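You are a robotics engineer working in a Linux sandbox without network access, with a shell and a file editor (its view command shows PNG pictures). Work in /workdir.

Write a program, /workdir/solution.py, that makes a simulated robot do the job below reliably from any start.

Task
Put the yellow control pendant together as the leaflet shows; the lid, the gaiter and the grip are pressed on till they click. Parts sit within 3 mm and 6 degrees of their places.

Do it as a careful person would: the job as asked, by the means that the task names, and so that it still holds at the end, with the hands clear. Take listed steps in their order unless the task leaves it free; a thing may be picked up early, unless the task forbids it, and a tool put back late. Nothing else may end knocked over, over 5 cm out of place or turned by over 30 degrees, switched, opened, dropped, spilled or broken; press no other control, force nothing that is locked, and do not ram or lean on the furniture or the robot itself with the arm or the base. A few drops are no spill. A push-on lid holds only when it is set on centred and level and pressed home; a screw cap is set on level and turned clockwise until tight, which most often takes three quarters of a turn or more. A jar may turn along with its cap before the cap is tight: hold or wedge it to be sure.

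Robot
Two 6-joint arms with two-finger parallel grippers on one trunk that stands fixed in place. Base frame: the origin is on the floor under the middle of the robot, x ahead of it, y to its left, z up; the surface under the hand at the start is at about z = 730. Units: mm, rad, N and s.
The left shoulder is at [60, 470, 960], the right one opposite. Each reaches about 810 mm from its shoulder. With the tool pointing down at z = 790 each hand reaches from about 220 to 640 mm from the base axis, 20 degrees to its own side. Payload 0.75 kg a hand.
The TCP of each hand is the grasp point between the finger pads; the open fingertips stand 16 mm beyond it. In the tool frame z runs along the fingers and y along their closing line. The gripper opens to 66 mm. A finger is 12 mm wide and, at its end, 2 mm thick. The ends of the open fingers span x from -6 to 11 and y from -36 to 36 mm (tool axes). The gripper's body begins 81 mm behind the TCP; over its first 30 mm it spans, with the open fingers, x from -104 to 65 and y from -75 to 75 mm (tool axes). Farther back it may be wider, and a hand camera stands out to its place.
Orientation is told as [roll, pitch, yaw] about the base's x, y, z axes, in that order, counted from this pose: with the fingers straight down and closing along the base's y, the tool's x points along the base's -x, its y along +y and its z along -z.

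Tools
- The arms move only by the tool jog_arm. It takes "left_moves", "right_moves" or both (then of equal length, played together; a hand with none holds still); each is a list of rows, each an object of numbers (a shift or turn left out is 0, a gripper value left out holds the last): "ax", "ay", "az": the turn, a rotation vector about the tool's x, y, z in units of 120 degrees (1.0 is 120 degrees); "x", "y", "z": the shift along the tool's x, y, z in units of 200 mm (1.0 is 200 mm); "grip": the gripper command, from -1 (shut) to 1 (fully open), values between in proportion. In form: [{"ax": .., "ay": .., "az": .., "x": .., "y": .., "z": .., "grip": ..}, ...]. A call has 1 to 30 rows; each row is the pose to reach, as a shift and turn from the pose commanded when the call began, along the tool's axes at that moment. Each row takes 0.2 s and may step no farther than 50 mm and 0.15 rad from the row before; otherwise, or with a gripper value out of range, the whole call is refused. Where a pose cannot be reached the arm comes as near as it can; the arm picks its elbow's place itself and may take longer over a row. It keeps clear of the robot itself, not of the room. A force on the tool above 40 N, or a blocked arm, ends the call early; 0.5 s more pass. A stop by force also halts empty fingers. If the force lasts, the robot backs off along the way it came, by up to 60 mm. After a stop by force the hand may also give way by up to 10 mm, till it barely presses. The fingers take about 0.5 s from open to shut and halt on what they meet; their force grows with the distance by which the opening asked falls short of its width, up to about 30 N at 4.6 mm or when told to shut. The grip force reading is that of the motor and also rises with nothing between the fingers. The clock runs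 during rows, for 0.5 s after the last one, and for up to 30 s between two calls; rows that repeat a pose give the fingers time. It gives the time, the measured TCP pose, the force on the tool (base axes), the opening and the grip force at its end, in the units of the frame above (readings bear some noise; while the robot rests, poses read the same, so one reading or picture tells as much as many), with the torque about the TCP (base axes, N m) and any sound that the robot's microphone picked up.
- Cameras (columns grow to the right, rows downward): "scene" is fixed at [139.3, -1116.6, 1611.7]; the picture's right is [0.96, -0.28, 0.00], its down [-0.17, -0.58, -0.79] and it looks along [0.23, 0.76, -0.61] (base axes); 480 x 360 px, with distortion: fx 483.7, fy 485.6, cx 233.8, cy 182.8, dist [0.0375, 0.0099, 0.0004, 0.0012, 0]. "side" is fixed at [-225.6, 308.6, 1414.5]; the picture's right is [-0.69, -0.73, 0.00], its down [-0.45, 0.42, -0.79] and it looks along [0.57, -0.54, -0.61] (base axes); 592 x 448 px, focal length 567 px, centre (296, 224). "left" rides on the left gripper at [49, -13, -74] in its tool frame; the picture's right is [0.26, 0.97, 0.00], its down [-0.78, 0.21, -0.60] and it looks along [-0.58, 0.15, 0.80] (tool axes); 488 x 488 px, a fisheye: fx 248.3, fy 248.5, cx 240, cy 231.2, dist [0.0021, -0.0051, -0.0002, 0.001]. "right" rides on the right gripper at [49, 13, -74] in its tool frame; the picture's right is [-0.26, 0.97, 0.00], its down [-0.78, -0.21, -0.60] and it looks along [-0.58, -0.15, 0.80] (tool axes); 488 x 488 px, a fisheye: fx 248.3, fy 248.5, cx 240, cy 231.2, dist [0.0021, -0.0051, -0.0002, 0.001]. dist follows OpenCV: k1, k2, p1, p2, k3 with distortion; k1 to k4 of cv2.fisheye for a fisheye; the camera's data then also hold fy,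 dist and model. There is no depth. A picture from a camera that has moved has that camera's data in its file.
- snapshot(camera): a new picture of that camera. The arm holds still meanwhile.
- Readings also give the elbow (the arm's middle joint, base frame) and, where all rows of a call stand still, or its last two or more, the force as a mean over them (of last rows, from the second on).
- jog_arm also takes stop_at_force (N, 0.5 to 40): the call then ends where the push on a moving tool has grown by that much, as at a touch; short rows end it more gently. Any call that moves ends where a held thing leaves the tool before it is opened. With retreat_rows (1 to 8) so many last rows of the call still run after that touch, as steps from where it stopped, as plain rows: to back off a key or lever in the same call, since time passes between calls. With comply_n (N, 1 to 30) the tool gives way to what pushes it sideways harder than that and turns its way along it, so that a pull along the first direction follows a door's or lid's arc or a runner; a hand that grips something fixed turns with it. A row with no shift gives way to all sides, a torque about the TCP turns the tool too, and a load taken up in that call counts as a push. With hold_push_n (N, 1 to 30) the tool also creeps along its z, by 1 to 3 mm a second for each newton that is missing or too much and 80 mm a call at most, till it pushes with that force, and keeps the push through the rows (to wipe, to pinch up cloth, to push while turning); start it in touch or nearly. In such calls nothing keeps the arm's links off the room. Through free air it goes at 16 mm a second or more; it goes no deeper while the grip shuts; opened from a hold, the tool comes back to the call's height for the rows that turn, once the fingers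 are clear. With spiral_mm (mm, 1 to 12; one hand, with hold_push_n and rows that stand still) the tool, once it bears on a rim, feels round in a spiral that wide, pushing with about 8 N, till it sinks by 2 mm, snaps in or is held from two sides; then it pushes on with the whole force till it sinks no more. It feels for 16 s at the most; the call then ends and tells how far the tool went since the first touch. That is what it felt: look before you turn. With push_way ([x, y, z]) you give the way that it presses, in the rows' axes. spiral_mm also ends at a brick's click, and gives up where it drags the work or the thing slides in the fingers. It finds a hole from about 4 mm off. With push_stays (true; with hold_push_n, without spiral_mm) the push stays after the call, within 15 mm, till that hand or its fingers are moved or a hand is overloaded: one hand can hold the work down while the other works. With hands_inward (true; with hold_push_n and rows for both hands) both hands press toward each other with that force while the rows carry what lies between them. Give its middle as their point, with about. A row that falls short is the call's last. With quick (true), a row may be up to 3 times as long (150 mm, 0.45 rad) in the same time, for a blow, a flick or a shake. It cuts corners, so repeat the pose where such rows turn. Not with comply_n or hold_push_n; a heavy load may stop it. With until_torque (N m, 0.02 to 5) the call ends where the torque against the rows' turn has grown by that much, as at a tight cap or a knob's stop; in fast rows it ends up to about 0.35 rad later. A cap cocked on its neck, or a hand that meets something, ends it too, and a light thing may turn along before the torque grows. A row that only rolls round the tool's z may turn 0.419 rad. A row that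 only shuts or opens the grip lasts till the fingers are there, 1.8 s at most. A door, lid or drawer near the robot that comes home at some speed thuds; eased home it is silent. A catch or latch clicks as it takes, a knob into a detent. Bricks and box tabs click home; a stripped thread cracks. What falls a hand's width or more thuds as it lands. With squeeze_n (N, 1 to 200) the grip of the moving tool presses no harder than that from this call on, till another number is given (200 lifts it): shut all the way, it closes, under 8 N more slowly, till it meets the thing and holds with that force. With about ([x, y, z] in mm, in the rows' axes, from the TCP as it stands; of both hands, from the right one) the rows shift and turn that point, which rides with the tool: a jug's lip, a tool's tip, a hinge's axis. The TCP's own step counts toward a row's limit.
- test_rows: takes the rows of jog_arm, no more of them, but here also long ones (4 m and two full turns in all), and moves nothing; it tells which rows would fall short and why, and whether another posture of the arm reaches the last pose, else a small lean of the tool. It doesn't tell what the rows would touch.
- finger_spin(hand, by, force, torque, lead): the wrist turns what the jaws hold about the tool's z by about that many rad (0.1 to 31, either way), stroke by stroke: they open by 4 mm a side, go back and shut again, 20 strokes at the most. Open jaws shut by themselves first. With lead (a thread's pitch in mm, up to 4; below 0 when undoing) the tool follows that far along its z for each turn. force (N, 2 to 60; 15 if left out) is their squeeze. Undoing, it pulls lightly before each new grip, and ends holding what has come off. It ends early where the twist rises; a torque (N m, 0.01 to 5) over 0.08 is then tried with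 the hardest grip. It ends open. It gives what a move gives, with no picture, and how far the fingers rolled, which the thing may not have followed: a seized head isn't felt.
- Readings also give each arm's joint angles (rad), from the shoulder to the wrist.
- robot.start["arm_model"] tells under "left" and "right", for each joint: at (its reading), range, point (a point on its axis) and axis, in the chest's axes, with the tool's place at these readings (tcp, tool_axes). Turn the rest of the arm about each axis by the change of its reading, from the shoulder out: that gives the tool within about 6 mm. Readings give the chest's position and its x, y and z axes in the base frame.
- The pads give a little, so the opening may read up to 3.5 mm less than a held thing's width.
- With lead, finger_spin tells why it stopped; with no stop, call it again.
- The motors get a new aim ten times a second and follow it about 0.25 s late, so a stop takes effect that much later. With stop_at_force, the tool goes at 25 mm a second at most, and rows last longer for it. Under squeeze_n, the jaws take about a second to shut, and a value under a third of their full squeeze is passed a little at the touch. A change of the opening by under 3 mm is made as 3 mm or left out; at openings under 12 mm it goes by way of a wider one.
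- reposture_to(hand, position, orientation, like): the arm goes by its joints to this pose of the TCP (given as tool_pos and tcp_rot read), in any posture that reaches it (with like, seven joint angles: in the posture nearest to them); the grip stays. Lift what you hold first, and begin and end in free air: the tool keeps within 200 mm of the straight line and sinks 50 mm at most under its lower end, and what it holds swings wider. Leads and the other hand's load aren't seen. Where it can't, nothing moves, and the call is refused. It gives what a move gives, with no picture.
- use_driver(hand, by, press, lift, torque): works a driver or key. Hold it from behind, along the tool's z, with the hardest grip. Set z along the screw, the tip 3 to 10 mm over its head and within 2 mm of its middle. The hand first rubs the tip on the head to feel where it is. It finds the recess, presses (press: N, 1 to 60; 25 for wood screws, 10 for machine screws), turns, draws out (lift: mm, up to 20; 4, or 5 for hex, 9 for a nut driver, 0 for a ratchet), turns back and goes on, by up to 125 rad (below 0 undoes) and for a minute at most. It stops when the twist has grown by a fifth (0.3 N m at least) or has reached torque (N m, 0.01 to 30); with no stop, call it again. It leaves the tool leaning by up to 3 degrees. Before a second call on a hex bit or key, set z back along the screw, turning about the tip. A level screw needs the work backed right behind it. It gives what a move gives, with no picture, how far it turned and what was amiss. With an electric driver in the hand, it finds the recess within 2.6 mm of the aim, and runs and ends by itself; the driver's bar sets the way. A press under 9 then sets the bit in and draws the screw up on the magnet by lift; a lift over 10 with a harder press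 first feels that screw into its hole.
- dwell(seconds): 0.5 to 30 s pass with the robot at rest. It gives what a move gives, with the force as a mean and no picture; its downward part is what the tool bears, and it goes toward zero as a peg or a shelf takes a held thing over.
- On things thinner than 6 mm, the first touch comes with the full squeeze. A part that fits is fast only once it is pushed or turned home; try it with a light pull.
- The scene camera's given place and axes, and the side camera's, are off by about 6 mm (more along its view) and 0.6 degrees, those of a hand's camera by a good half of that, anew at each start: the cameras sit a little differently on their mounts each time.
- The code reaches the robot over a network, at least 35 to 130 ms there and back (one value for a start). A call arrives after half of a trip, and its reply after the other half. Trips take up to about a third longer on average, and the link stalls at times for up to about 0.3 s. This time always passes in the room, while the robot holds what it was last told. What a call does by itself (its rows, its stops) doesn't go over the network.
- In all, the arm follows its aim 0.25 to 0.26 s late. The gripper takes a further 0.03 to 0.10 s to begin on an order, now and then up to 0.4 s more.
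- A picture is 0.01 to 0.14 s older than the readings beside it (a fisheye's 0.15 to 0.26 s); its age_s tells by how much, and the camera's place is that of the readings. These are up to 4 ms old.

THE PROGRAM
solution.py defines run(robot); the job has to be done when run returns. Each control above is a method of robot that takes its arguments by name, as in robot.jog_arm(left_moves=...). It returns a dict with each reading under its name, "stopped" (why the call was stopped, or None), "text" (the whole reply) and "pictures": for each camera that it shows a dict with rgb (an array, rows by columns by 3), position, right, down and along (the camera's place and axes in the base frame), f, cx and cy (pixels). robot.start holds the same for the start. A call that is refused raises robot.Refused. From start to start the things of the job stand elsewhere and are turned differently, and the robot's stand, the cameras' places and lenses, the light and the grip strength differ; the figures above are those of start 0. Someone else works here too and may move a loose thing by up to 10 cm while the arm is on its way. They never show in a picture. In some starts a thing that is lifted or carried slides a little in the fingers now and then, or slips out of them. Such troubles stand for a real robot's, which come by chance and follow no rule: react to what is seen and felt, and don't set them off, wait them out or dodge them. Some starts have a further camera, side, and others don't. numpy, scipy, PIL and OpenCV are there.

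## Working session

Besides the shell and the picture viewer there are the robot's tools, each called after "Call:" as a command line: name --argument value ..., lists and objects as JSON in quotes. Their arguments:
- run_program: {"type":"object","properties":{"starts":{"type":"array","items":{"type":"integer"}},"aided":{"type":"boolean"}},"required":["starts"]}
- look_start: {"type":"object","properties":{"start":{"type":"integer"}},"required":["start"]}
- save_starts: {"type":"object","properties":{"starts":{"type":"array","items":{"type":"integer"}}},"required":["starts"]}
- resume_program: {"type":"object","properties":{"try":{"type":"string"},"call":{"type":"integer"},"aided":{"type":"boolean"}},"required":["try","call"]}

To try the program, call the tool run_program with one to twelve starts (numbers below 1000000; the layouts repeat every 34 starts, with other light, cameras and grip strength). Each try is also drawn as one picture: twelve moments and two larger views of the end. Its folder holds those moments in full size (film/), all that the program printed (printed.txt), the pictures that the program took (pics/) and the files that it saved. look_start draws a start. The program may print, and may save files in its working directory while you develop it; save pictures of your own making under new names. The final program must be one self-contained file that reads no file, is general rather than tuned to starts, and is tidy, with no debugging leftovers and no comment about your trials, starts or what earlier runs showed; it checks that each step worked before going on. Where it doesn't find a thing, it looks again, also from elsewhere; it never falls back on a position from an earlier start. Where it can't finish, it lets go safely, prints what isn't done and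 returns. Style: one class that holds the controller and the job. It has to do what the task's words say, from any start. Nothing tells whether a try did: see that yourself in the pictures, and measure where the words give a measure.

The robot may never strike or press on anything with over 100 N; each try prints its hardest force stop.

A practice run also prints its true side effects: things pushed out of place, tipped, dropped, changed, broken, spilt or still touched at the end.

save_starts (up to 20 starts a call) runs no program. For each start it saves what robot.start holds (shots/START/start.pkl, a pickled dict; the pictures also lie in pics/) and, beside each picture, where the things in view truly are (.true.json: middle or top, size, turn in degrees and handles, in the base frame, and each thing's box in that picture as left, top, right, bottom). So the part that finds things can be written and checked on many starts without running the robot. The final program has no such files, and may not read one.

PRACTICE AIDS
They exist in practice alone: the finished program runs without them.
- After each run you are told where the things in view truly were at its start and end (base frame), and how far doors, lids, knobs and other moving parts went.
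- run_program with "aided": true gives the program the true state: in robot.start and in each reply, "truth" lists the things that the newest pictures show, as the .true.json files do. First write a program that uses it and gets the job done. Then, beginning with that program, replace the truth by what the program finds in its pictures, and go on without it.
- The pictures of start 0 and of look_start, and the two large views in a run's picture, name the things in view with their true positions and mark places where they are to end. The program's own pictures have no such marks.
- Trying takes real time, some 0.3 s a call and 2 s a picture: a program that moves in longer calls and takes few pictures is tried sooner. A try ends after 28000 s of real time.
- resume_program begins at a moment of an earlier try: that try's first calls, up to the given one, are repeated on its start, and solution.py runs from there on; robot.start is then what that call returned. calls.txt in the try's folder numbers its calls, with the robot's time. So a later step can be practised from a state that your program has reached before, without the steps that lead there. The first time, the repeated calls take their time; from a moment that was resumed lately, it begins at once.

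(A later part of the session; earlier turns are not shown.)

Call:
run_program --starts '[317,318,319,320,322,323,324,326,327,328,329,330]' --aided true

```text
start 317: the program ran to its end; ended at 938 s after 572 calls; force stops 0; side effects: none; picture: runs/056_start317/film.png
truly, at the start (base frame, mm): pendant case middle [452.0, -188.0, 754.0], turned -91.0 degrees; slot grommet middle [360.0, -189.0, 739.0], turned 47.0 degrees; damper ring middle [612.0, -239.0, 736.0], turned -137.0 degrees; slot grommet middle [551.0, -371.0, 739.0], turned -113.0 degrees; damper ring middle [480.0, -24.0, 736.0], turned -105.0 degrees; joystick board middle [471.0, 75.0, 779.0], turned -100.0 degrees; rubber keypad middle [583.0, -89.0, 744.0], turned 22.0 degrees; lid gasket middle [553.0, 60.0, 744.0], turned -100.0 degrees; clamp collar middle [309.0, -100.0, 734.0], turned 20.0 degrees; pendant lid middle [325.0, 115.0, 738.0], turned -87.0 degrees; stick gaiter middle [335.0, -450.0, 747.0], turned -114.0 degrees; stick grip middle [328.0, -362.0, 743.0], turned -15.0 degrees; wooden board rest middle [516.0, 67.0, 736.0], turned -100.0 degrees; pendant leaflet middle [752.0, -158.0, 863.0], turned -87.0 degrees
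truly, at the end (base frame, mm): pendant case middle [452.0, -188.0, 754.0], turned -91.0 degrees; slot grommet middle [451.0, -278.0, 765.0], turned 89.0 degrees; damper ring middle [452.0, -250.0, 752.0], turned -174.0 degrees; slot grommet middle [453.0, -98.0, 765.0], turned 89.0 degrees; damper ring middle [453.0, -125.0, 752.0], turned -164.0 degrees; joystick board middle [452.0, -187.0, 795.0], turned -91.0 degrees; rubber keypad middle [452.0, -163.0, 774.0], turned -91.0 degrees; lid gasket middle [452.0, -188.0, 776.0], turned -91.0 degrees; clamp collar middle [452.0, -223.0, 791.0], turned 58.0 degrees; pendant lid middle [452.0, -188.0, 779.0], turned -90.0 degrees; stick gaiter middle [452.0, -223.0, 800.0], turned -40.0 degrees; stick grip middle [452.0, -222.0, 832.0], turned 151.0 degrees; wooden board rest middle [514.0, 66.0, 736.0], turned -101.0 degrees
The pendant is put together. cpu 77

start 318: the program ran to its end; ended at 1079 s after 627 calls; force stops 0; side effects: none; picture: runs/056_start318/film.png
truly, at the start (base frame, mm): pendant case middle [420.0, -160.0, 754.0], turned -90.0 degrees; slot grommet middle [415.0, -390.0, 739.0], turned -154.0 degrees; damper ring middle [275.0, -230.0, 736.0], turned -44.0 degrees; slot grommet middle [303.0, -357.0, 739.0], turned 94.0 degrees; damper ring middle [350.0, -309.0, 736.0], turned 138.0 degrees; joystick board middle [429.0, 151.0, 777.0], turned 101.0 degrees; rubber keypad middle [527.0, -231.0, 744.0], turned 114.0 degrees; lid gasket middle [516.0, 97.0, 744.0], turned -84.0 degrees; clamp collar middle [284.0, -114.0, 734.0], turned -155.0 degrees; pendant lid middle [271.0, 86.0, 738.0], turned -82.0 degrees; stick gaiter middle [528.0, -74.0, 747.0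], turned -27.0 degrees; stick grip middle [377.0, -492.0, 743.0], turned -95.0 degrees; wooden board rest middle [478.0, 93.0, 736.0], turned -84.0 degrees; pendant leaflet middle [696.0, -204.0, 863.0], turned -83.0 degrees
truly, at the end (base frame, mm): pendant case middle [419.0, -160.0, 754.0], turned -90.0 degrees; slot grommet middle [418.0, -250.0, 765.0], turned -90.0 degrees; damper ring middle [420.0, -98.0, 752.0], turned -35.0 degrees; slot grommet middle [420.0, -70.0, 765.0], turned -90.0 degrees; damper ring middle [419.0, -222.0, 752.0], turned 96.0 degrees; joystick board middle [419.0, -160.0, 795.0], turned -90.0 degrees; rubber keypad middle [419.0, -135.0, 774.0], turned -91.0 degrees; lid gasket middle [419.0, -161.0, 776.0], turned -90.0 degrees; clamp collar middle [419.0, -194.0, 791.0], turned 104.0 degrees; pendant lid middle [419.0, -160.0, 779.0], turned -90.0 degrees; stick gaiter middle [419.0, -195.0, 800.0], turned 67.0 degrees; stick grip middle [419.0, -195.0, 832.0], turned 91.0 degrees; wooden board rest middle [475.0, 96.0, 736.0], turned -84.0 degrees; pendant leaflet middle [696.0, -204.0, 863.0], turned -83.0 degrees
[714.1] the gasket lies askew
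The pendant is put together. cpu 102

start 319: the program ran to its end; ended at 1086 s after 630 calls; force stops 0; side effects: none; picture: runs/056_start319/film.png
truly, at the start (base frame, mm): pendant case middle [520.0, -110.0, 754.0], turned -90.0 degrees; slot grommet middle [578.0, -262.0, 739.0], turned -165.0 degrees; damper ring middle [599.0, -24.0, 736.0], turned 25.0 degrees; slot grommet middle [333.0, -163.0, 739.0], turned -18.0 degrees; damper ring middle [399.0, -289.0, 736.0], turned 44.0 degrees; joystick board middle [452.0, 125.0, 779.0], turned -92.0 degrees; rubber keypad middle [592.0, -310.0, 744.0], turned -4.0 degrees; lid gasket middle [561.0, 142.0, 744.0], turned -90.0 degrees; clamp collar middle [395.0, -203.0, 734.0], turned -10.0 degrees; pendant lid middle [327.0, -9.0, 738.0], turned -92.0 degrees; stick gaiter middle [408.0, -423.0, 747.0], turned 1.0 degrees; stick grip middle [397.0, -20.0, 743.0], turned 17.0 degrees; wooden board rest middle [523.0, 142.0, 736.0], turned -90.0 degrees
truly, at the end (base frame, mm): pendant case middle [520.0, -110.0, 754.0], turned -90.0 degrees; slot grommet middle [520.0, -200.0, 765.0], turned -91.0 degrees; damper ring middle [520.0, -172.0, 752.0], turned -177.0 degrees; slot grommet middle [520.0, -20.0, 765.0], turned 91.0 degrees; damper ring middle [520.0, -48.0, 752.0], turned -25.0 degrees; joystick board middle [520.0, -110.0, 795.0], turned -90.0 degrees; rubber keypad middle [520.0, -85.0, 774.0], turned 90.0 degrees; lid gasket middle [520.0, -110.0, 776.0], turned -90.0 degrees; clamp collar middle [520.0, -146.0, 791.0], turned 51.0 degrees; pendant lid middle [520.0, -110.0, 779.0], turned -90.0 degrees; stick gaiter middle [520.0, -145.0, 800.0], turned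 -136.0 degrees; stick grip middle [520.0, -145.0, 832.0], turned -60.0 degrees; wooden board rest middle [522.0, 143.0, 736.0], turned -90.0 degrees
[316.6] the damper ring is out of reach
The pendant is put together. cpu 134

start 320: the program ran to its end; ended at 1275 s after 687 calls; force stops 0; side effects: none; picture: runs/056_start320/film.png
truly, at the start (base frame, mm): pendant case middle [470.0, -160.0, 754.0], turned -90.0 degrees; slot grommet middle [313.0, -188.0, 739.0], turned -31.0 degrees; damper ring middle [468.0, -374.0, 736.0], turned 46.0 degrees; slot grommet middle [321.0, -324.0, 739.0], turned -114.0 degrees; damper ring middle [337.0, -398.0, 736.0], turned 162.0 degrees; joystick board middle [477.0, 116.0, 779.0], turned -97.0 degrees; rubber keypad middle [596.0, -431.0, 744.0], turned 30.0 degrees; lid gasket middle [537.0, 108.0, 744.0], turned -106.0 degrees; clamp collar middle [357.0, -63.0, 734.0], turned 51.0 degrees; pendant lid middle [349.0, 101.0, 738.0], turned -75.0 degrees; stick gaiter middle [574.0, -258.0, 747.0], turned -17.0 degrees; stick grip middle [592.0, -52.0, 743.0], turned -104.0 degrees; wooden board rest middle [500.0, 118.0, 736.0], turned -106.0 degrees
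truly, at the end (base frame, mm): pendant case middle [470.0, -160.0, 754.0], turned -90.0 degrees; slot grommet middle [470.0, -70.0, 765.0], turned 90.0 degrees; damper ring middle [470.0, -98.0, 752.0], turned -51.0 degrees; slot grommet middle [470.0, -250.0, 765.0], turned -90.0 degrees; joystick board middle [470.0, -160.0, 795.0], turned -90.0 degrees; rubber keypad middle [470.0, -135.0, 774.0], turned 91.0 degrees; lid gasket middle [470.0, -160.0, 776.0], turned -90.0 degrees; clamp collar middle [469.0, -196.0, 791.0], turned -168.0 degrees; pendant lid middle [470.0, -160.0, 779.0], turned -90.0 degrees; stick gaiter middle [470.0, -195.0, 800.0], turned -87.0 degrees; stick grip middle [470.0, -195.0, 832.0], turned 120.0 degrees; wooden board rest middle [497.0, 118.0, 736.0], turned -108.0 degrees
[671.5] the gasket slipped out of the fingers
[760.8] the gasket slipped out of the fingers
[997.2] the gaiter slipped out of the fingers
The pendant is put together. cpu 172

start 322: the program ran to its end; ended at 1071 s after 620 calls; force stops 0; side effects: none; picture: runs/056_start322/film.png
truly, at the start (base frame, mm): pendant case middle [395.0, -117.0, 754.0], turned 91.0 degrees; slot grommet middle [527.0, -130.0, 739.0], turned -88.0 degrees; damper ring middle [446.0, -259.0, 736.0], turned 3.0 degrees; slot grommet middle [274.0, -354.0, 739.0], turned -37.0 degrees; damper ring middle [472.0, -174.0, 736.0], turned -144.0 degrees; joystick board middle [442.0, 205.0, 774.0], turned -117.0 degrees; rubber keypad middle [258.0, -112.0, 744.0], turned -77.0 degrees; lid gasket middle [487.0, 100.0, 744.0], turned -90.0 degrees; clamp collar middle [364.0, -437.0, 734.0], turned -92.0 degrees; pendant lid middle [304.0, 160.0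, 738.0], turned 79.0 degrees; stick gaiter middle [605.0, -349.0, 747.0], turned 74.0 degrees; stick grip middle [409.0, -338.0, 743.0], turned 88.0 degrees; wooden board rest middle [449.0, 100.0, 736.0], turned -90.0 degrees; pendant leaflet middle [680.0, -48.0, 863.0], turned -92.0 degrees
truly, at the end (base frame, mm): pendant case middle [395.0, -117.0, 754.0], turned 91.0 degrees; slot grommet middle [395.0, -207.0, 765.0], turned 91.0 degrees; damper ring middle [395.0, -179.0, 752.0], turned 81.0 degrees; slot grommet middle [393.0, -27.0, 765.0], turned 91.0 degrees; damper ring middle [394.0, -55.0, 752.0], turned 53.0 degrees; joystick board middle [395.0, -117.0, 795.0], turned 90.0 degrees; rubber keypad middle [394.0, -142.0, 774.0], turned 90.0 degrees; lid gasket middle [395.0, -117.0, 776.0], turned 91.0 degrees; clamp collar middle [395.0, -81.0, 791.0], turned 50.0 degrees; pendant lid middle [395.0, -117.0, 779.0], turned 91.0 degrees; stick gaiter middle [394.0, -82.0, 800.0], turned -94.0 degrees; stick grip middle [394.0, -82.0, 832.0], turned 164.0 degrees; wooden board rest middle [446.0, 102.0, 736.0], turned -90.0 degrees
The pendant is put together. cpu 71

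start 323: the program ran to its end; ended at 1226 s after 715 calls; force stops 1, the hardest at 40 N; side effects: none; picture: runs/056_start323/film.png
truly, at the start (base frame, mm): pendant case middle [544.0, -108.0, 754.0], turned -90.0 degrees; slot grommet middle [332.0, -157.0, 739.0], turned -62.0 degrees; damper ring middle [539.0, -257.0, 736.0], turned -129.0 degrees; slot grommet middle [380.0, -354.0, 739.0], turned -17.0 degrees; damper ring middle [503.0, -274.0, 736.0], turned 100.0 degrees; joystick board middle [466.0, 113.0, 779.0], turned 96.0 degrees; rubber keypad middle [441.0, -351.0, 744.0], turned -90.0 degrees; lid gasket middle [558.0, 140.0, 744.0], turned -80.0 degrees; clamp collar middle [417.0, -193.0, 734.0], turned 70.0 degrees; pendant lid middle [328.0, 76.0, 738.0], turned -93.0 degrees; stick gaiter middle [329.0, -212.0, 747.0], turned 98.0 degrees; stick grip middle [405.0, -10.0, 743.0], turned -158.0 degrees; wooden board rest middle [521.0, 133.0, 736.0], turned -80.0 degrees; jig leaflet middle [145.0, -741.0, 863.0], turned 0.0 degrees
truly, at the end (base frame, mm): pendant case middle [543.0, -108.0, 754.0], turned -90.0 degrees; slot grommet middle [544.0, -18.0, 765.0], turned 89.0 degrees; damper ring middle [544.0, -46.0, 752.0], turned 164.0 degrees; slot grommet middle [543.0, -198.0, 765.0], turned 89.0 degrees; damper ring middle [543.0, -170.0, 752.0], turned -177.0 degrees; joystick board middle [543.0, -108.0, 795.0], turned -91.0 degrees; rubber keypad middle [544.0, -83.0, 774.0], turned 89.0 degrees; lid gasket middle [543.0, -108.0, 776.0], turned 90.0 degrees; clamp collar middle [543.0, -142.0, 791.0], turned 162.0 degrees; pendant lid middle [543.0, -108.0, 779.0], turned -90.0 degrees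; stick gaiter middle [543.0, -143.0, 800.0], turned 2.0 degrees; stick grip middle [543.0, -143.0, 832.0], turned 144.0 degrees; wooden board rest middle [519.0, 135.0, 736.0], turned -79.0 degrees
The pendant is put together. cpu 69

start 324: the program ran to its end; ended at 1203 s after 674 calls; force stops 0; side effects: none; picture: runs/056_start324/film.png
truly, at the start (base frame, mm): pendant case middle [496.0, -108.0, 754.0], turned -89.0 degrees; slot grommet middle [358.0, -294.0, 739.0], turned 144.0 degrees; damper ring middle [553.0, -350.0, 736.0], turned 38.0 degrees; slot grommet middle [515.0, -350.0, 739.0], turned -9.0 degrees; damper ring middle [543.0, -398.0, 736.0], turned -91.0 degrees; joystick board middle [520.0, 148.0, 779.0], turned -77.0 degrees; rubber keypad middle [433.0, -292.0, 744.0], turned -36.0 degrees; lid gasket middle [601.0, 166.0, 744.0], turned -77.0 degrees; clamp collar middle [373.0, -186.0, 734.0], turned 31.0 degrees; pendant lid middle [368.0, 119.0, 738.0], turned -90.0 degrees; stick gaiter middle [604.0, -291.0, 747.0], turned 31.0 degrees; stick grip middle [587.0, -184.0, 743.0], turned 4.0 degrees; wooden board rest middle [564.0, 158.0, 736.0], turned -77.0 degrees
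truly, at the end (base frame, mm): pendant case middle [496.0, -108.0, 754.0], turned -89.0 degrees; slot grommet middle [498.0, -198.0, 765.0], turned -88.0 degrees; damper ring middle [497.0, -170.0, 752.0], turned 116.0 degrees; slot grommet middle [494.0, -18.0, 765.0], turned -90.0 degrees; damper ring middle [495.0, -46.0, 752.0], turned -166.0 degrees; joystick board middle [496.0, -107.0, 795.0], turned -89.0 degrees; rubber keypad middle [496.0, -83.0, 774.0], turned 91.0 degrees; lid gasket middle [496.0, -108.0, 776.0], turned -89.0 degrees; clamp collar middle [497.0, -142.0, 791.0], turned 24.0 degrees; pendant lid middle [496.0, -108.0, 779.0], turned -89.0 degrees; stick gaiter middle [497.0, -143.0, 800.0], turned 133.0 degrees; stick grip middle [497.0, -142.0, 832.0], turned -79.0 degrees; wooden board rest middle [563.0, 158.0, 736.0], turned -77.0 degrees
[720.6] the gasket slipped out of the fingers
The pendant is put together. cpu 114

start 326: the program ran to its end; ended at 1250 s after 704 calls; force stops 0; side effects: none; picture: runs/056_start326/film.png
truly, at the start (base frame, mm): pendant case middle [463.0, -122.0, 754.0], turned -91.0 degrees; slot grommet middle [374.0, -400.0, 739.0], turned 8.0 degrees; damper ring middle [591.0, -35.0, 736.0], turned 111.0 degrees; slot grommet middle [575.0, -241.0, 739.0], turned 70.0 degrees; damper ring middle [543.0, -406.0, 736.0], turned 8.0 degrees; joystick board middle [443.0, 116.0, 779.0], turned -96.0 degrees; rubber keypad middle [282.0, -324.0, 744.0], turned -20.0 degrees; lid gasket middle [533.0, 136.0, 744.0], turned -77.0 degrees; clamp collar middle [588.0, -117.0, 734.0], turned -178.0 degrees; pendant lid middle [363.0, 138.0, 738.0], turned 86.0 degrees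; stick gaiter middle [296.0, -165.0, 747.0], turned -8.0 degrees; stick grip middle [361.0, -47.0, 743.0], turned -14.0 degrees; wooden board rest middle [496.0, 127.0, 736.0], turned -77.0 degrees
truly, at the end (base frame, mm): pendant case middle [462.0, -122.0, 754.0], turned -91.0 degrees; slot grommet middle [460.0, -212.0, 765.0], turned -91.0 degrees; slot grommet middle [464.0, -33.0, 765.0], turned 89.0 degrees; damper ring middle [464.0, -60.0, 752.0], turned 124.0 degrees; joystick board middle [462.0, -122.0, 795.0], turned -91.0 degrees; rubber keypad middle [462.0, -98.0, 774.0], turned -91.0 degrees; lid gasket middle [462.0, -123.0, 776.0], turned 89.0 degrees; clamp collar middle [462.0, -157.0, 791.0], turned 72.0 degrees; pendant lid middle [462.0, -122.0, 779.0], turned -91.0 degrees; stick gaiter middle [462.0, -157.0, 800.0], turned 79.0 degrees; stick grip middle [461.0, -157.0, 832.0], turned -114.0 degrees; wooden board rest middle [495.0, 128.0, 736.0], turned -76.0 degrees
The pendant is put together. cpu 120

start 327: the program ran to its end; ended at 1036 s after 509 calls; force stops 0; side effects: none; picture: runs/056_start327/film.png
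truly, at the start (base frame, mm): pendant case middle [520.0, -110.0, 754.0], turned -90.0 degrees; slot grommet middle [376.0, -104.0, 739.0], turned -94.0 degrees; damper ring middle [620.0, -131.0, 736.0], turned 168.0 degrees; slot grommet middle [500.0, -315.0, 739.0], turned 152.0 degrees; damper ring middle [598.0, -315.0, 736.0], turned 144.0 degrees; joystick board middle [503.0, 126.0, 779.0], turned -106.0 degrees; rubber keypad middle [628.0, -208.0, 744.0], turned -69.0 degrees; lid gasket middle [590.0, 137.0, 744.0], turned -102.0 degrees; clamp collar middle [379.0, -160.0, 734.0], turned -100.0 degrees; pendant lid middle [368.0, 128.0, 738.0], turned -88.0 degrees; stick gaiter middle [530.0, -395.0, 747.0], turned 179.0 degrees; stick grip middle [489.0, -270.0, 743.0], turned -13.0 degrees; wooden board rest middle [553.0, 145.0, 736.0], turned -102.0 degrees
truly, at the end (base frame, mm): pendant case middle [520.0, -110.0, 754.0], turned -90.0 degrees; slot grommet middle [520.0, -20.0, 765.0], turned -90.0 degrees; damper ring middle [520.0, -48.0, 752.0], turned 120.0 degrees; slot grommet middle [520.0, -200.0, 765.0], turned -90.0 degrees; damper ring middle [520.0, -172.0, 752.0], turned -83.0 degrees; joystick board middle [520.0, -110.0, 795.0], turned -90.0 degrees; rubber keypad middle [372.0, -34.0, 741.0], turned 4.0 degrees; lid gasket middle [590.0, 137.0, 744.0], turned -102.0 degrees; clamp collar middle [379.0, -160.0, 734.0], turned -100.0 degrees; pendant lid middle [370.0, 125.0, 738.0], turned -88.0 degrees; stick gaiter middle [530.0, -395.0, 747.0], turned 179.0 degrees; stick grip middle [440.0, -235.0, 743.0], turned -12.0 degrees; wooden board rest middle [553.0, 145.0, 736.0], turned -102.0 degrees
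[584.3] the keypad slipped out of the fingers
[836.3] the keypad was not found
[1029.0] the keypad was not found
Stopped: the keypad slipped out of the fingers, the keypad was not found. Not fitted: keypad, gasket cpu 146

start 328: the program ran to its end; ended at 922 s after 581 calls; force stops 0; side effects: none; picture: runs/056_start328/film.png
truly, at the start (base frame, mm): pendant case middle [417.0, -125.0, 754.0], turned 89.0 degrees; slot grommet middle [463.0, -297.0, 739.0], turned 90.0 degrees; damper ring middle [512.0, -53.0, 736.0], turned 57.0 degrees; slot grommet middle [535.0, -239.0, 739.0], turned -163.0 degrees; damper ring middle [320.0, -414.0, 736.0], turned 44.0 degrees; joystick board middle [368.0, 46.0, 767.0], turned 174.0 degrees; rubber keypad middle [308.0, -47.0, 744.0], turned 48.0 degrees; lid gasket middle [478.0, 125.0, 744.0], turned -90.0 degrees; clamp collar middle [338.0, -349.0, 734.0], turned 45.0 degrees; pendant lid middle [239.0, 111.0, 738.0], turned -99.0 degrees; stick gaiter middle [449.0, -371.0, 747.0], turned 21.0 degrees; stick grip middle [302.0, -245.0, 743.0], turned -92.0 degrees; wooden board rest middle [440.0, 125.0, 736.0], turned -90.0 degrees; pendant leaflet middle [704.0, -120.0, 863.0], turned -104.0 degrees
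truly, at the end (base frame, mm): pendant case middle [417.0, -125.0, 754.0], turned 89.0 degrees; slot grommet middle [415.0, -215.0, 765.0], turned 88.0 degrees; damper ring middle [416.0, -187.0, 752.0], turned -171.0 degrees; slot grommet middle [419.0, -35.0, 765.0], turned 89.0 degrees; damper ring middle [419.0, -63.0, 752.0], turned -170.0 degrees; joystick board middle [418.0, -125.0, 795.0], turned 89.0 degrees; rubber keypad middle [417.0, -149.0, 774.0], turned 89.0 degrees; lid gasket middle [417.0, -125.0, 776.0], turned -91.0 degrees; clamp collar middle [419.0, -89.0, 791.0], turned 71.0 degrees; pendant lid middle [417.0, -125.0, 779.0], turned 89.0 degrees; stick gaiter middle [418.0, -90.0, 800.0], turned 22.0 degrees; stick grip middle [418.0, -90.0, 832.0], turned -6.0 degrees; wooden board rest middle [440.0, 125.0, 736.0], turned -90.0 degrees
The pendant is put together. cpu 70

start 329: the program ran to its end; ended at 993 s after 604 calls; force stops 0; side effects: none; picture: runs/056_start329/film.png
truly, at the start (base frame, mm): pendant case middle [402.0, -99.0, 754.0], turned -94.0 degrees; slot grommet middle [566.0, -208.0, 739.0], turned 140.0 degrees; damper ring middle [310.0, -248.0, 736.0], turned -128.0 degrees; slot grommet middle [532.0, -277.0, 739.0], turned 52.0 degrees; damper ring middle [306.0, -418.0, 736.0], turned 41.0 degrees; joystick board middle [453.0, 225.0, 776.0], turned 76.0 degrees; rubber keypad middle [302.0, -365.0, 744.0], turned 18.0 degrees; lid gasket middle [505.0, 142.0, 744.0], turned -95.0 degrees; clamp collar middle [376.0, -278.0, 734.0], turned -61.0 degrees; pendant lid middle [266.0, 26.0, 738.0], turned 86.0 degrees; stick gaiter middle [430.0, -427.0, 747.0], turned -115.0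 degrees; stick grip middle [546.0, -26.0, 743.0], turned 12.0 degrees; wooden board rest middle [467.0, 146.0, 736.0], turned -95.0 degrees; pendant leaflet middle [706.0, -163.0, 863.0], turned -93.0 degrees
truly, at the end (base frame, mm): pendant case middle [402.0, -99.0, 754.0], turned -94.0 degrees; slot grommet middle [408.0, -9.0, 765.0], turned 86.0 degrees; slot grommet middle [396.0, -189.0, 765.0], turned -94.0 degrees; joystick board middle [402.0, -99.0, 795.0], turned -94.0 degrees; rubber keypad middle [403.0, -74.0, 774.0], turned -94.0 degrees; lid gasket middle [402.0, -99.0, 776.0], turned -94.0 degrees; clamp collar middle [400.0, -134.0, 791.0], turned -46.0 degrees; pendant lid middle [402.0, -99.0, 779.0], turned -94.0 degrees; stick gaiter middle [399.0, -134.0, 800.0], turned -161.0 degrees; stick grip middle [399.0, -134.0, 832.0], turned 143.0 degrees; wooden board rest middle [468.0, 145.0, 736.0], turned -95.0 degrees; pendant leaflet middle [706.0, -163.0, 863.0], turned -93.0 degrees
The pendant is put together. cpu 80

start 330: the program ran to its end; ended at 1113 s after 650 calls; force stops 0; side effects: none; picture: runs/056_start330/film.png
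truly, at the start (base frame, mm): pendant case middle [517.0, -126.0, 754.0], turned -89.0 degrees; slot grommet middle [429.0, -427.0, 739.0], turned -29.0 degrees; damper ring middle [529.0, -290.0, 736.0], turned -16.0 degrees; slot grommet middle [359.0, -18.0, 739.0], turned -163.0 degrees; damper ring middle [586.0, -358.0, 736.0], turned 166.0 degrees; joystick board middle [623.0, 36.0, 771.0], turned -102.0 degrees; rubber keypad middle [412.0, 1.0, 744.0], turned -90.0 degrees; lid gasket middle [567.0, 107.0, 744.0], turned -98.0 degrees; clamp collar middle [401.0, -148.0, 734.0], turned -124.0 degrees; pendant lid middle [365.0, 141.0, 738.0], turned -104.0 degrees; stick gaiter middle [355.0, -289.0, 747.0], turned -49.0 degrees; stick grip middle [610.0, -177.0, 743.0], turned -156.0 degrees; wooden board rest middle [530.0, 112.0, 736.0], turned -98.0 degrees
truly, at the end (base frame, mm): pendant case middle [517.0, -126.0, 754.0], turned -90.0 degrees; slot grommet middle [517.0, -217.0, 765.0], turned -90.0 degrees; damper ring middle [516.0, -64.0, 752.0], turned -96.0 degrees; slot grommet middle [516.0, -36.0, 765.0], turned 91.0 degrees; damper ring middle [518.0, -189.0, 752.0], turned -78.0 degrees; joystick board middle [517.0, -126.0, 795.0], turned -90.0 degrees; rubber keypad middle [517.0, -101.0, 774.0], turned -90.0 degrees; lid gasket middle [517.0, -127.0, 776.0], turned -90.0 degrees; clamp collar middle [517.0, -162.0, 791.0], turned 121.0 degrees; pendant lid middle [517.0, -126.0, 779.0], turned -90.0 degrees; stick gaiter middle [517.0, -161.0, 800.0], turned -41.0 degrees; stick grip middle [517.0, -161.0, 832.0], turned 118.0 degrees; wooden board rest middle [531.0, 112.0, 736.0], turned -98.0 degrees
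The pendant is put together. cpu 103
```

```bash
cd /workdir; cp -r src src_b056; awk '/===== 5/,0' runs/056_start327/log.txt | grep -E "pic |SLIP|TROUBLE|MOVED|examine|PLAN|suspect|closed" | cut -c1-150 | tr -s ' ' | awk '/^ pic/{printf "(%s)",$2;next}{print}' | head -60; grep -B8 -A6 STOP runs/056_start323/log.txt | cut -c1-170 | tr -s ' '
```

```text
(58)[551.5] PLAN keypad right 1.21 (0, 0, 15.5) 40 19.0 (array([369.19, -26.48]), 0)
(59)[573.7] closed 38.1 12.7 [ 0.28 0.54 -3.54] [-3.33 -1.76 1.15]
(60)[581.5] SLIP keypad [370.29 -28.97 790.22]
[584.3] TROUBLE the keypad slipped out of the fingers TRUE [122.6 107.8 3.5] yaw 21 tilt 0 at [628.0, -207.0, 777.0]
 MOVED rubber keypad [628.0, -207.0, 777.0] -69.0 0 -> [369.0, -46.0, 741.0] -41.0 103
(61)[588.3] suspect keypad 0.647 0.464 err [-1. -7. 0.] yaw -0 tilt 102/103
(62)(63)(64)[603.9] examine keypad 0.382 err [ 2. -4. 0.] yaw -0 tilt 105/103
(65)[612.1] PLAN keypad left 4.9 (0, 0, 17) 40 44.1 (array([369.19, -26.48]), 103)
(66)[636.4] closed 41.8 12.8 [-0.48 0.14 -1.41] [-2.95 3.05 1.26]
(67)(68) MOVED pendant lid [368.0, 128.0, 738.0] -88.0 0 -> [370.0, 125.0, 738.0] -88.0 0
 MOVED rubber keypad [369.0, -30.0, 762.0] 3.0 89 -> [372.0, -34.0, 741.0] 4.0 103
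(69)[660.4] suspect keypad 0.691 0.452 err [ 2. -5. 0.] yaw -1 tilt 102/103
(70)(71)(72)[675.8] examine keypad 0.344 err [ 3. -4. 1.] yaw -1 tilt 105/103
[675.8] suspect keypad 0.538 0.498 err [ -9. 302. 40.] yaw 90 tilt 32/103
(73)(74)(75)[697.7] examine keypad 0.121 err [-53. 344. 2.] yaw -7 tilt 0/103
[697.7] suspect keypad 0.596 0.269 err [118. -69. 27.] yaw 85 tilt 97/103
(76)(77)(78)(79)(80)(81)[720.7] suspect keypad 0.798 0.454 err [-28. -58. 43.] yaw 8 tilt 109/103
(82)(83)(84)[740.9] examine keypad 0.362 err [ 5. -5. 2.] yaw -5 tilt 145/103
[740.9] suspect keypad 0.678 0.427 err [ 86. -92. 45.] yaw 89 tilt 121/103
(85)(86)(87)[757.9] examine keypad 0.356 err [130. -94. 12.] yaw 85 tilt 96/103
[757.9] suspect keypad 0.68 0.279 err [-26. -26. 41.] yaw 15 tilt 112/103
(88)(89)(90)(91)(92)(93)(94)(95)[790.4] suspect keypad 0.787 0.598 err [-12. -24. 26.] yaw 34 tilt 106/103
(96)(97)(98)[814.8] examine keypad 0.34 err [ 3. -5. -1.] yaw -1 tilt 114/103
[814.8] suspect keypad 0.881 0.254 err [ 7. 287. 49.] yaw -4 tilt 42/103
(99)(100)(101)[836.3] examine keypad 0.0934 err [ -4. 340. 5.] yaw -5 tilt 17/103
[836.3] TROUBLE the keypad was not found TRUE [ -50.4 -148.2 -32.5] yaw -86 tilt 103 at [372.0, -34.0, 741.0]
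(102)[845.9] suspect keypad 0.595 0.54 err [ -5. 303. 39.] yaw 89 tilt 31/103
(103)(104)(105)[864.9] examine keypad 0.158 err [-50. 342. 3.] yaw -5 tilt 0/103
[864.9] suspect keypad 0.668 0.421 err [ 3. -4. 0.] yaw -1 tilt 102/103
(106)(107)(108)[885.1] examine keypad 0.328 err [ 3. -4. 0.] yaw -1 tilt 105/103
(109)(110)(111)(112)(113)(114)[911.2] suspect keypad 0.744 0.429 err [-17. -40. 25.] yaw 10 tilt 76/103
(115)(116)(117)[932.3] examine keypad 0.308 err [ 3. -4. 1.] yaw -1 tilt 106/103
[932.3] suspect keypad 0.669 0.305 err [ 85. -95. 45.] yaw 83 tilt 113/103
(118)(119)(120)[949.8] examine keypad 0.347 err [127. -66. 3.] yaw 85 tilt 0/103
(121)(122)(123)(124)(125)(126)(127)(128)[982.6] suspect keypad 0.87 0.458 err [-18. -28. 29.] yaw -18 tilt 113/103
(129)(130)(131)[1007.1] examine keypad 0.316 err [ 3. -5. -1.] yaw -2 tilt 113/103
[1007.1] suspect keypad 0.879 0.262 err [ 22. 305. 34.] yaw -4 tilt 43/103
(132)(133)(134)[1029.0] examine keypad 0.149 err [-32. 343. 2.] yaw -6 tilt 0/103
[1029.0] suspect keypad 0.805 0.157 err [125. 281. 23.] yaw -70 tilt 109/103
[1029.0] TROUBLE the keypad was not found TRUE [ -50.4 -148.2 -32.5] yaw -86 tilt 103 at [372.0, -34.0, 741.0]
[954.3] press 35 [ 0.72 -1.29 -0.9 ] [ 0.49 -0.02 4.67] [11.1 6.7 28. ] 12.8
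[955.6] eased [ 0.61 -0.43 -0.73] [4. 3. 3.3]
[961.8] rubbed [1.74 0.24 0.67] [1.3 0.6 2.5]
[963.4] press 12 [ 0.47 0.04 -0.68] [ 2.42 2.89 -1.11] [ 4.3 1.8 12.6] 12.8
[965.0] press 20 [ 0.67 -0.36 -0.88] [3.81 2.88 0.78] [ 8.4 5.6 17.3] 12.8
[966.5] press 26 [ 0.57 -0.52 -1.16] [ 2.27 4.84 -0.32] [ 7.3 4.3 20.7] 12.8
[968.1] press 31 [ 0.66 -0.69 -1.34] [ 2.39 6.79 -0.44] [10.7 5.6 26. ] 12.8
[969.7] press 35 [ 0.76 -0.79 -1.44] [ 2.95 6.76 -2.36] [10.2 6.4 27.9] 12.8
 STOP 561 stopped in row 5 (right hand): the force on the tool passed its limit at 40 N (the readings are from after the stop); the commanded pose is now the measured o
[971.4] press 50 [ 1.11 0.21 -1.64] [ 7.5 7.69 -4.23] [1.7 2.2 3.9] 12.8
[971.4] eased [ 1.11 0.21 -1.64] [1.7 2.2 3.9]
 pic 100 call 567
[981.5] load 0.838 True [ -0.2 -2.89 0.82 -56.3 2.47 -2.4 ] 12.8
[981.5] locate case 0.782 0.782 [-0.24 0.15 -0.05 -0.01 0.3 -1.24]
[995.9] lined up [ 0.2 0.24 55.11] [1.57 2.33 0.66]
```

```bash
cd /workdir && python pv.py 056_start327 340 62 63 70 72 && sed -n '/^def fit_shape/,/^def [a-z_]*(.*):$/p' src/c_vision.py | head -90; awk '/===== 8/,/===== 9/' runs/056_start323/log.txt | grep -v -E "press|pic|travel" | cut -c1-150 | tr -s ' ' | head -60
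```

```text
def fit_shape(pictures, solids, guess, spread, scene=(), reaches=(6, 4, 2.5, 1.5)):
    """Move a shape till its edges match one or more pictures; spread tells how sure the guess is, in its own axes.

    Gives the pose, the share of edges that agree, and the information matrix.
    """
    def misses(at):
        return np.concatenate([outline.misses(at) for outline in outlines])

    spread = np.asarray(spread, float)
    prior = np.diag(spread ** -2.0) if spread.ndim == 1 else spread
    pose, nudges = guess, np.diag([0.02] * 3 + [2e-4] * 3)
    for reach in reaches:
        outlines = [Outline(picture, solids, pose, scene) for picture in np.atleast_1d(pictures)]
        outlines = [outline for outline in outlines if len(outline.points) >= 8]
        if not outlines:
            return guess, 0.0, prior
        weights = np.concatenate([outline.search(pose, reach) for outline in outlines])
        for scale in np.geomspace(reach / 2, max(reach / 5, 0.45), 4):
            miss = misses(pose)
            rates = np.stack([(misses(pose @ step(n)) - miss) / n.sum() for n in nudges], 1)
            weight = weights / (1 + (miss / scale) ** 2) ** 2 / EDGE_NOISE ** 2
            information = rates.T @ (weight[:, None] * rates) + prior
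            pose = pose @ step(-np.linalg.solve(information, rates.T @ (weight * miss) + prior @ gap(guess, pose)))
    agreement = weights @ (np.abs(misses(pose)) < 1.1) / (sum(outline.trust.sum() for outline in outlines) + 4)
    return pose, float(agreement), information
===== 8 gaiter cpu 56
[868.2] PLAN gaiter right -0.13 (0, 0, 30.3) 14 10.0 None
[873.1] locate gaiter 0.959 0.959 [-0.92 1.21 2.26 -0.24 0.04 -0.12]
[882.5] at grasp [-0.05 -0.11 -0.37] [ 0.4 -0.6 0.7]
[884.7] closed 12.5 15.7 [-1.16 0.33 -2.03] [0.33 0.28 3.21]
[886.0] load 0.86 True [ 0.09 -0.79 -3.35 -157.32 -0.95 1.41] 12.5
 WIDTH 510 right 12.5 -> 12.8 16.5 t 893.0
[896.6] load 0.882 True [-0.13 0.36 -0.34 6.92 1.09 -1.08] 12.8
[896.6] locate case 0.786 0.786 [-0.55 -0.07 0.35 2.55 -0.23 2.94]
 WIDTH 513 right 12.8 -> 12.5 16.1 t 897.9
 WIDTH 515 right 12.5 -> 12.8 15.6 t 901.2
[905.9] load 0.939 True [ 0.05 0.22 -0.19 -1.46 -0.8 0.95] 12.8
[905.9] locate case 0.767 0.767 [ 0.35 0.21 0.12 1.24 -0.51 -0.66]
 WIDTH 520 right 12.8 -> 12.5 16.2 t 910.9
[910.9] lined up [ 0.35 0.05 52.02] [-5.21 3.23 5.35]
 WIDTH 521 right 12.5 -> 12.8 15.8 t 912.1
[912.1] down 40 [ 0.84 0.72 42.43] [0.5 0.7 1.7] 12.8
[913.2] down 32 [-0.43 0.08 32.62] [0.9 0.7 1.4] 12.8
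[913.2] load 0.926 True [ 0.08 0.27 0.87 -8.03 -0.53 0.42] 12.8
[913.2] locate case 0.799 0.799 [-0.14 -0.38 0.17 -0.83 0.77 1.17]
[914.5] down 26 [-0.23 -0.28 25.73] [1.1 0.1 1.7] 13.0
[915.4] step 1.1 [-0.35 -0.15 23.62] [0.9 0.6 0.5] 13.0 [ -4.93 -9.47 -10.05]
[916.4] step 1.1 [-0.46 -0.14 23.12] [-0.8 0. 1.3] 13.0 [ -4.96 -9.49 -10.11]
[917.4] step 1.1 [-0.17 -0.02 21.91] [ 0. -0.2 1. ] 13.0 [ -4.97 -9.53 -10.19]
[918.3] step 1.1 [-0.26 0.08 20.37] [ 0.4 -0.4 0.8] 13.0 [ -3.08 -11.52 -9.57]
[919.3] step 1.1 [ 0.15 0.41 19.92] [1.1 0.4 0.9] 13.0 [-5.18 -8.57 -8.41]
[920.2] step 1.1 [-0.2 0.32 18.4 ] [0.6 0.2 2. ] 13.0 [-5.22 -9.62 -8.53]
[921.2] step 1.1 [ 0.27 0.61 17.93] [0.1 1.4 0.5] 13.0 [-4.35 -7.64 -8.33]
[922.2] step 3 [ 0.05 0.59 14.18] [0.1 0.5 1.3] 13.0 [-5.3 -9.78 -9.9 ]
[923.1] step 3 [ 0.36 1.15 11.39] [0.2 1.2 1.5] 13.0 [ -5.43 -8.87 -10.17]
[924.1] step 3 [0.44 1.19 8.98] [0.6 0.5 0.8] 13.0 [ -5.52 -8.96 -10.39]
[925.1] step 3 [-0.29 0.59 6.72] [1.2 0.8 1.7] 13.0 [ -3.78 -7.1 -12.22]
[926.0] step 1.1 [-0.59 0.62 4.78] [0. 1. 1.3] 13.0 [ -1.82 -9.13 -13.65]
[927.0] step 1.1 [-0.41 0.48 4.12] [1. 0.9 0.8] 13.0 [ -1.81 -7.22 -15.83]
[928.0] step 1.1 [-0.13 0.8 2.71] [0.5 1.1 0.9] 13.0 [ -1.84 -7.25 -15.91]
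[928.9] step 1.1 [-0.14 0.72 1.5 ] [-0.2 0.1 1.7] 13.0 [ -1.89 -7.3 -16.03]
[929.9] step 1.1 [0.5 1.09 1.38] [-0.1 0.7 4. ] 13.0 [ -3.8 -3.42 -18.86]
[940.3] eased [ 1.95 -0.37 -2.05] [3.7 2.4 2.8]
[946.4] rubbed [2.4 0.57 0.3 ] [2.8 1.5 3.2]
[955.6] eased [ 0.61 -0.43 -0.73] [4. 3. 3.3]
[961.8] rubbed [1.74 0.24 0.67] [1.3 0.6 2.5]
 STOP 561 stopped in row 5 (right hand): the force on the tool passed its limit at 40 N (the readings are from after the stop); the commanded pose i
[971.4] eased [ 1.11 0.21 -1.64] [1.7 2.2 3.9]
[981.5] load 0.838 True [ -0.2 -2.89 0.82 -56.3 2.47 -2.4 ] 12.8
[981.5] locate case 0.782 0.782 [-0.24 0.15 -0.05 -0.01 0.3 -1.24]
[995.9] lined up [ 0.2 0.24 55.11] [1.57 2.33 0.66]
[997.1] down 40 [ 0.7 0.99 41.97] [ 0.9 -0.2 1.1] 12.8
[998.2] down 32 [-0.12 0.72 31.77] [0.3 0.1 0.9] 12.8
[998.2] load 0.933 True [ 0. 0.21 0.64 -1.57 0.3 -0.43] 12.8
[998.2] locate case 0.793 0.793 [ 0.27 -0.35 0.18 -1.02 0.56 0.42]
[999.5] down 26 [-0.47 0.53 25.7 ] [ 0.1 -0.1 0.6] 12.8
[1000.4] step 0 [-0.57 0.43 25.4 ] [0.9 0.5 1.9] 12.8 [ 0.7 -3.23 -4.56]
[1001.4] step 0 [ 0.15 1. 25.27] [1. 0.9 1.3] 12.8 [-1.16 0.66 -7.48]
[1002.3] step 0 [ 0.11 0.04 24.13] [-0.2 0.2 1.3] 12.8 [ 4.45 -1.28 -6.25]
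[1003.3] step 1.1 [ 0.18 -0.05 23.87] [0.7 1.1 1.7] 12.8 [ 5.36 0.67 -8.02]
[1004.3] step 1.1 [ 0.08 0.06 23.57] [0.2 0.3 0.3] 12.8 [ 5.33 0.66 -8.05]
[1005.3] step 1.1 [ 0.16 -0.04 22.46] [-0.1 0.2 1.5] 12.8 [ 3.46 0.57 -8.92]
[1006.2] step 1.1 [ 0.24 0.28 21.55] [0.4 0.1 1.1] 12.8 [ 3.43 0.54 -8.98]
[1007.2] step 1.1 [ 0.43 0.3 20.35] [0.3 0.2 0.9] 12.8 [ 3.4 0.49 -9.08]
[1008.1] step 1.1 [ 0.32 0.12 19.14] [1.1 0. 1. ] 12.8 [ 3.34 0.43 -9.22]
```

View /workdir/v/a.png

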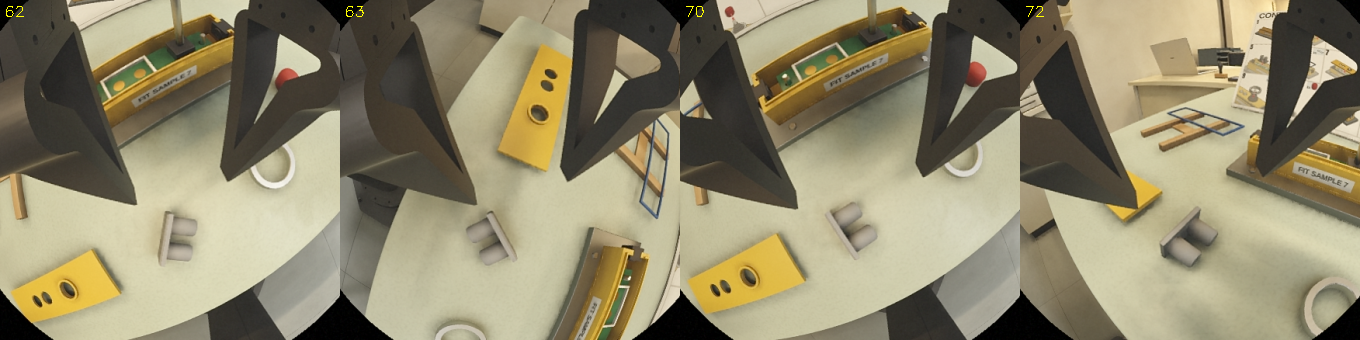

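```bash
cd /workdir && sed -n '/^class Outline/,/^def fit_shape/p' src/c_vision.py; cat src/b_pal.py; cat kv.py | head -30; sed -n '/^def draw/,/^def /p' eng.py | head -40
```

```text
class Outline:
    """The edges of a shape that a picture should show, and where it does show them."""

    def __init__(self, picture, solids, pose, scene=(), spacing=3.0):
        eye = picture.pose[:3, 3]
        local_eye = apply(inverse(pose), eye)
        parts = []
        for solid in solids:
            pitch = spacing * max(norm(solid.middle - local_eye), 60) / picture.focal[0]
            parts += solid.edges(local_eye, pitch)
        points, tangents = (np.vstack(part) for part in zip(*parts))
        world = apply(pose, points)
        pixels = picture.project(world)
        along = picture.project(apply(pose, points + 0.1 * tangents)) - pixels
        distance = np.linalg.norm(world - eye, axis=1)
        keep = picture.shows(pixels) & (np.linalg.norm(along, axis=1) > 0.025 * picture.focal[0] / distance)
        scene = [(solids, pose), *scene]
        keep[keep] = cast(scene, eye, unit(world[keep] - eye))[0] > distance[keep] - 0.25
        points, pixels, across = points[keep], pixels[keep], unit(along[keep])[:, ::-1] * [1, -1]
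        sides = np.vstack([pixels - 0.9 * across, pixels + 0.9 * across])
        _, colour, normal = cast(scene, eye, picture.rays(sides))
        tones = TONES[colour] + np.outer(normal[:, 2].clip(0, 1) - 1, [0.45, 0, 0])
        (colour_a, colour_b), (tone_a, tone_b) = np.split(colour, 2), np.split(tones, 2)
        contrast = (tone_b - tone_a) * TONE_WEIGHT
        crease = colour_a == colour_b
        either_way = np.isin([colour_a, colour_b], (GREY, STEEL)).any(0) & ~np.isin([colour_a, colour_b], (TABLE, WHITE)).any(0)
        contrast[either_way, 0] = 0.101
        keep = (np.linalg.norm(contrast, axis=1) > 0.1) & ~(crease & (colour_a != YELLOW) & (colour_a != GREY))
        keep &= (colour_a != MIRROR) & (colour_b != MIRROR)
        self.picture, self.points, self.pixels, self.across = picture, points[keep], pixels[keep], across[keep]
        self.contrast, self.either_way = contrast[keep], either_way[keep]
        self.trust = (np.where(crease, 0.4, 1.0) * EDGE_TRUST[[colour_a, colour_b]].min(0))[keep]
        self.found = self.pixels

    def search(self, pose, reach):
        """Look across each edge, up to reach pixels from where the pose puts it; gives the weight of each find."""
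        pixels = self.picture.project(apply(pose, self.points))
        offsets = np.arange(-2 * round(reach) - 7, 2 * round(reach) + 8) / 2
        spots = pixels[:, None] + offsets[None, :, None] * self.across[:, None]
        along = self.across[:, None, ::-1] * [1, -1]
        profile = sum(self.picture.sample(spots + k * along) for k in (-1, 0, 1)) / 3
        tones = tone(profile) * TONE_WEIGHT
        change = (tones[:, 6:] - tones[:, :-6])[:, 2:-2]
        change[self.either_way, :, 0] = np.abs(change[self.either_way, :, 0])
        size = np.linalg.norm(self.contrast, axis=1)
        match = np.einsum("nkc,nc->nk", change, self.contrast / size[:, None])
        match = np.clip(match / np.minimum(size, 0.35)[:, None], 0, None) ** 0.7
        match *= np.clip(np.einsum("nkc,nc->nk", unit(change), unit(self.contrast)), 0, 1)
        match *= self.picture.shows(spots[:, 5:-5])
        best = (match * np.exp(-0.5 * (offsets[5:-5] / reach) ** 2)).argmax(1)
        rows = np.arange(len(best))
        way = unit(profile[rows, best + 8] - profile[rows, best + 2])
        slope = np.einsum("nkc,nc->nk", profile[:, 2:] - profile[:, :-2], way)
        window = best[:, None] + 4 + np.arange(-3, 4)
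        peak = window[rows, slope[rows[:, None], window].argmax(1)]
        before, top, after = (slope[rows, peak + k] for k in (-1, 0, 1))
        fine = np.clip((before - after) / (2 * np.minimum(before + after - 2 * top, -1e-3)), -1, 1)
        self.found = pixels + (offsets[peak + 1] + fine / 2)[:, None] * self.across
        self.quality = np.clip((match[rows, best] - 0.25) / 0.5, 0, 1)  # dev
        return self.trust * np.clip((match[rows, best] - 0.25) / 0.5, 0, 1)

    def misses(self, pose):
        return np.sum((self.picture.project(apply(pose, self.points)) - self.found) * self.across, 1)


def fit_shape(pictures, solids, guess, spread, scene=(), reaches=(6, 4, 2.5, 1.5)):


# ---------------------------------------------------------------- colours

TABLE, PLATE, YELLOW, BLACK, RED, GREY, STEEL, GREEN, WHITE, BLUE, WOOD, GOLD, MIRROR = range(13)
# For each colour: its lightness, redness and yellowness beside the table's, how much these vary, and how sharp its edges are.
PALETTE = np.array([
    (0.00, 0.00, 0.00, 0.11, 0.03, 0.05, 1.0),
    (-0.49, 0.07, -0.01, 0.20, 0.04, 0.06, 1.0),
    (-0.35, 0.27, 0.75, 0.25, 0.09, 0.22, 1.0),
    (-1.15, 0.04, -0.09, 0.18, 0.07, 0.09, 1.0),
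    (-0.65, 0.80, 0.02, 0.22, 0.22, 0.07, 1.0),
    (-0.38, 0.04, -0.07, 0.16, 0.03, 0.05, 1.0),
    (0.15, 0.02, -0.11, 0.20, 0.03, 0.05, 0.6),
    (-0.69, -0.36, 0.28, 0.18, 0.15, 0.10, 1.0),
    (0.15, 0.04, -0.05, 0.20, 0.04, 0.06, 1.0),
    (-0.60, -0.10, -0.27, 0.22, 0.08, 0.13, 1.0),
    (-0.24, 0.24, 0.28, 0.20, 0.06, 0.08, 1.0),
    (-0.45, 0.15, 0.52, 0.25, 0.12, 0.16, 0.6),
    (0.00, 0.00, 0.00, 1.00, 0.10, 0.10, 0.0)], np.float32)
TONES, TONE_SPREADS, EDGE_TRUST = PALETTE[:, :3], PALETTE[:, 3:6], PALETTE[:, 6]
TONE_WEIGHT = np.array([0.45, 1.3, 1.0])
EDGE_NOISE = 0.9
LENS_RIM = 1.05
HAND_ROW = 425
TABLE_HEIGHT = 730.0
WORK_AREA = np.array([(170.0, -620.0), (760.0, 340.0)])
# The leaflet stands behind the work and faces the robot.
LEAFLET_AREA, LEAFLET_TURNS = np.array([(580.0, -520.0), (920.0, 200.0)]), np.radians([-130, -50])


# kv.py kindname half size run:pic ... : held part / seated part overlay
from eng import *
import sys
kind=KINDS[sys.argv[1]]; half=float(sys.argv[2]); size=int(sys.argv[3]); ims=[]
for a in sys.argv[4:]:
    run,i=a.split(':'); D=loadp(run,int(i)); p=D['pic']
    scene=[(KINDS[n].solids,T) for n,T in D['things']+D['placed'] if T is not None and KINDS[n] is not kind]
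    if D['load']: T=D['tool']@D['load'][1]; pr=information_in(D['load'][1],(1.5,.3,.7,.01,.04,.02),FINGERTIP)
    else: T=[T for n,T in D['things'] if n==kind.name][0]; pr=(1,1,1,.02,.02,.02)
    T2,ag,_=fit_shape(p,kind.solids,T,pr,scene,NEAR)
    im=show(p,[(kind.solids,T2)],apply(T2,[0,0,kind.height/2]),half,size,scene); cv2.putText(im,'%s %.2f'%(a[-8:],ag),(4,16),0,.5,(255,255,0),1); ims.append(im)
dv.save('v/a.png',dv.tile(ims,min(len(ims),max(1,1400//size))))
def draw(pic,items,s=2,scene=(),gam=0.8,box=None):
    im=np.clip(255*(dv.up(pic.rgb,s).clip(0,255)/255.)**gam,0,255).astype(np.uint8)
    for k,(sol,T) in enumerate(items):
        o=Outline(pic,sol,T,[x for j,x in enumerate(items) if j!=k]+list(scene))
        if not len(o.points): continue
        o.search(T,1.5); m=o.misses(T)
        for u,mm,w in zip(o.pixels,m,o.quality):
            cv2.circle(im,(int(round(((u[0]+.5)*s-.5)*8)),int(round(((u[1]+.5)*s-.5)*8))),7,(0,255,0) if abs(mm)<0.8 and w>0.3 else (255,0,255),-1,cv2.LINE_AA,3)
    if box is not None: im=im[box[1]*s:box[3]*s,box[0]*s:box[2]*s]
    return im[::-1,::-1] if pic.fisheye else im
def tpose(t): return frame([t['centre'][0],t['centre'][1],t['foot_top_z'][0]],yaw=np.radians(t['yaw']))
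```

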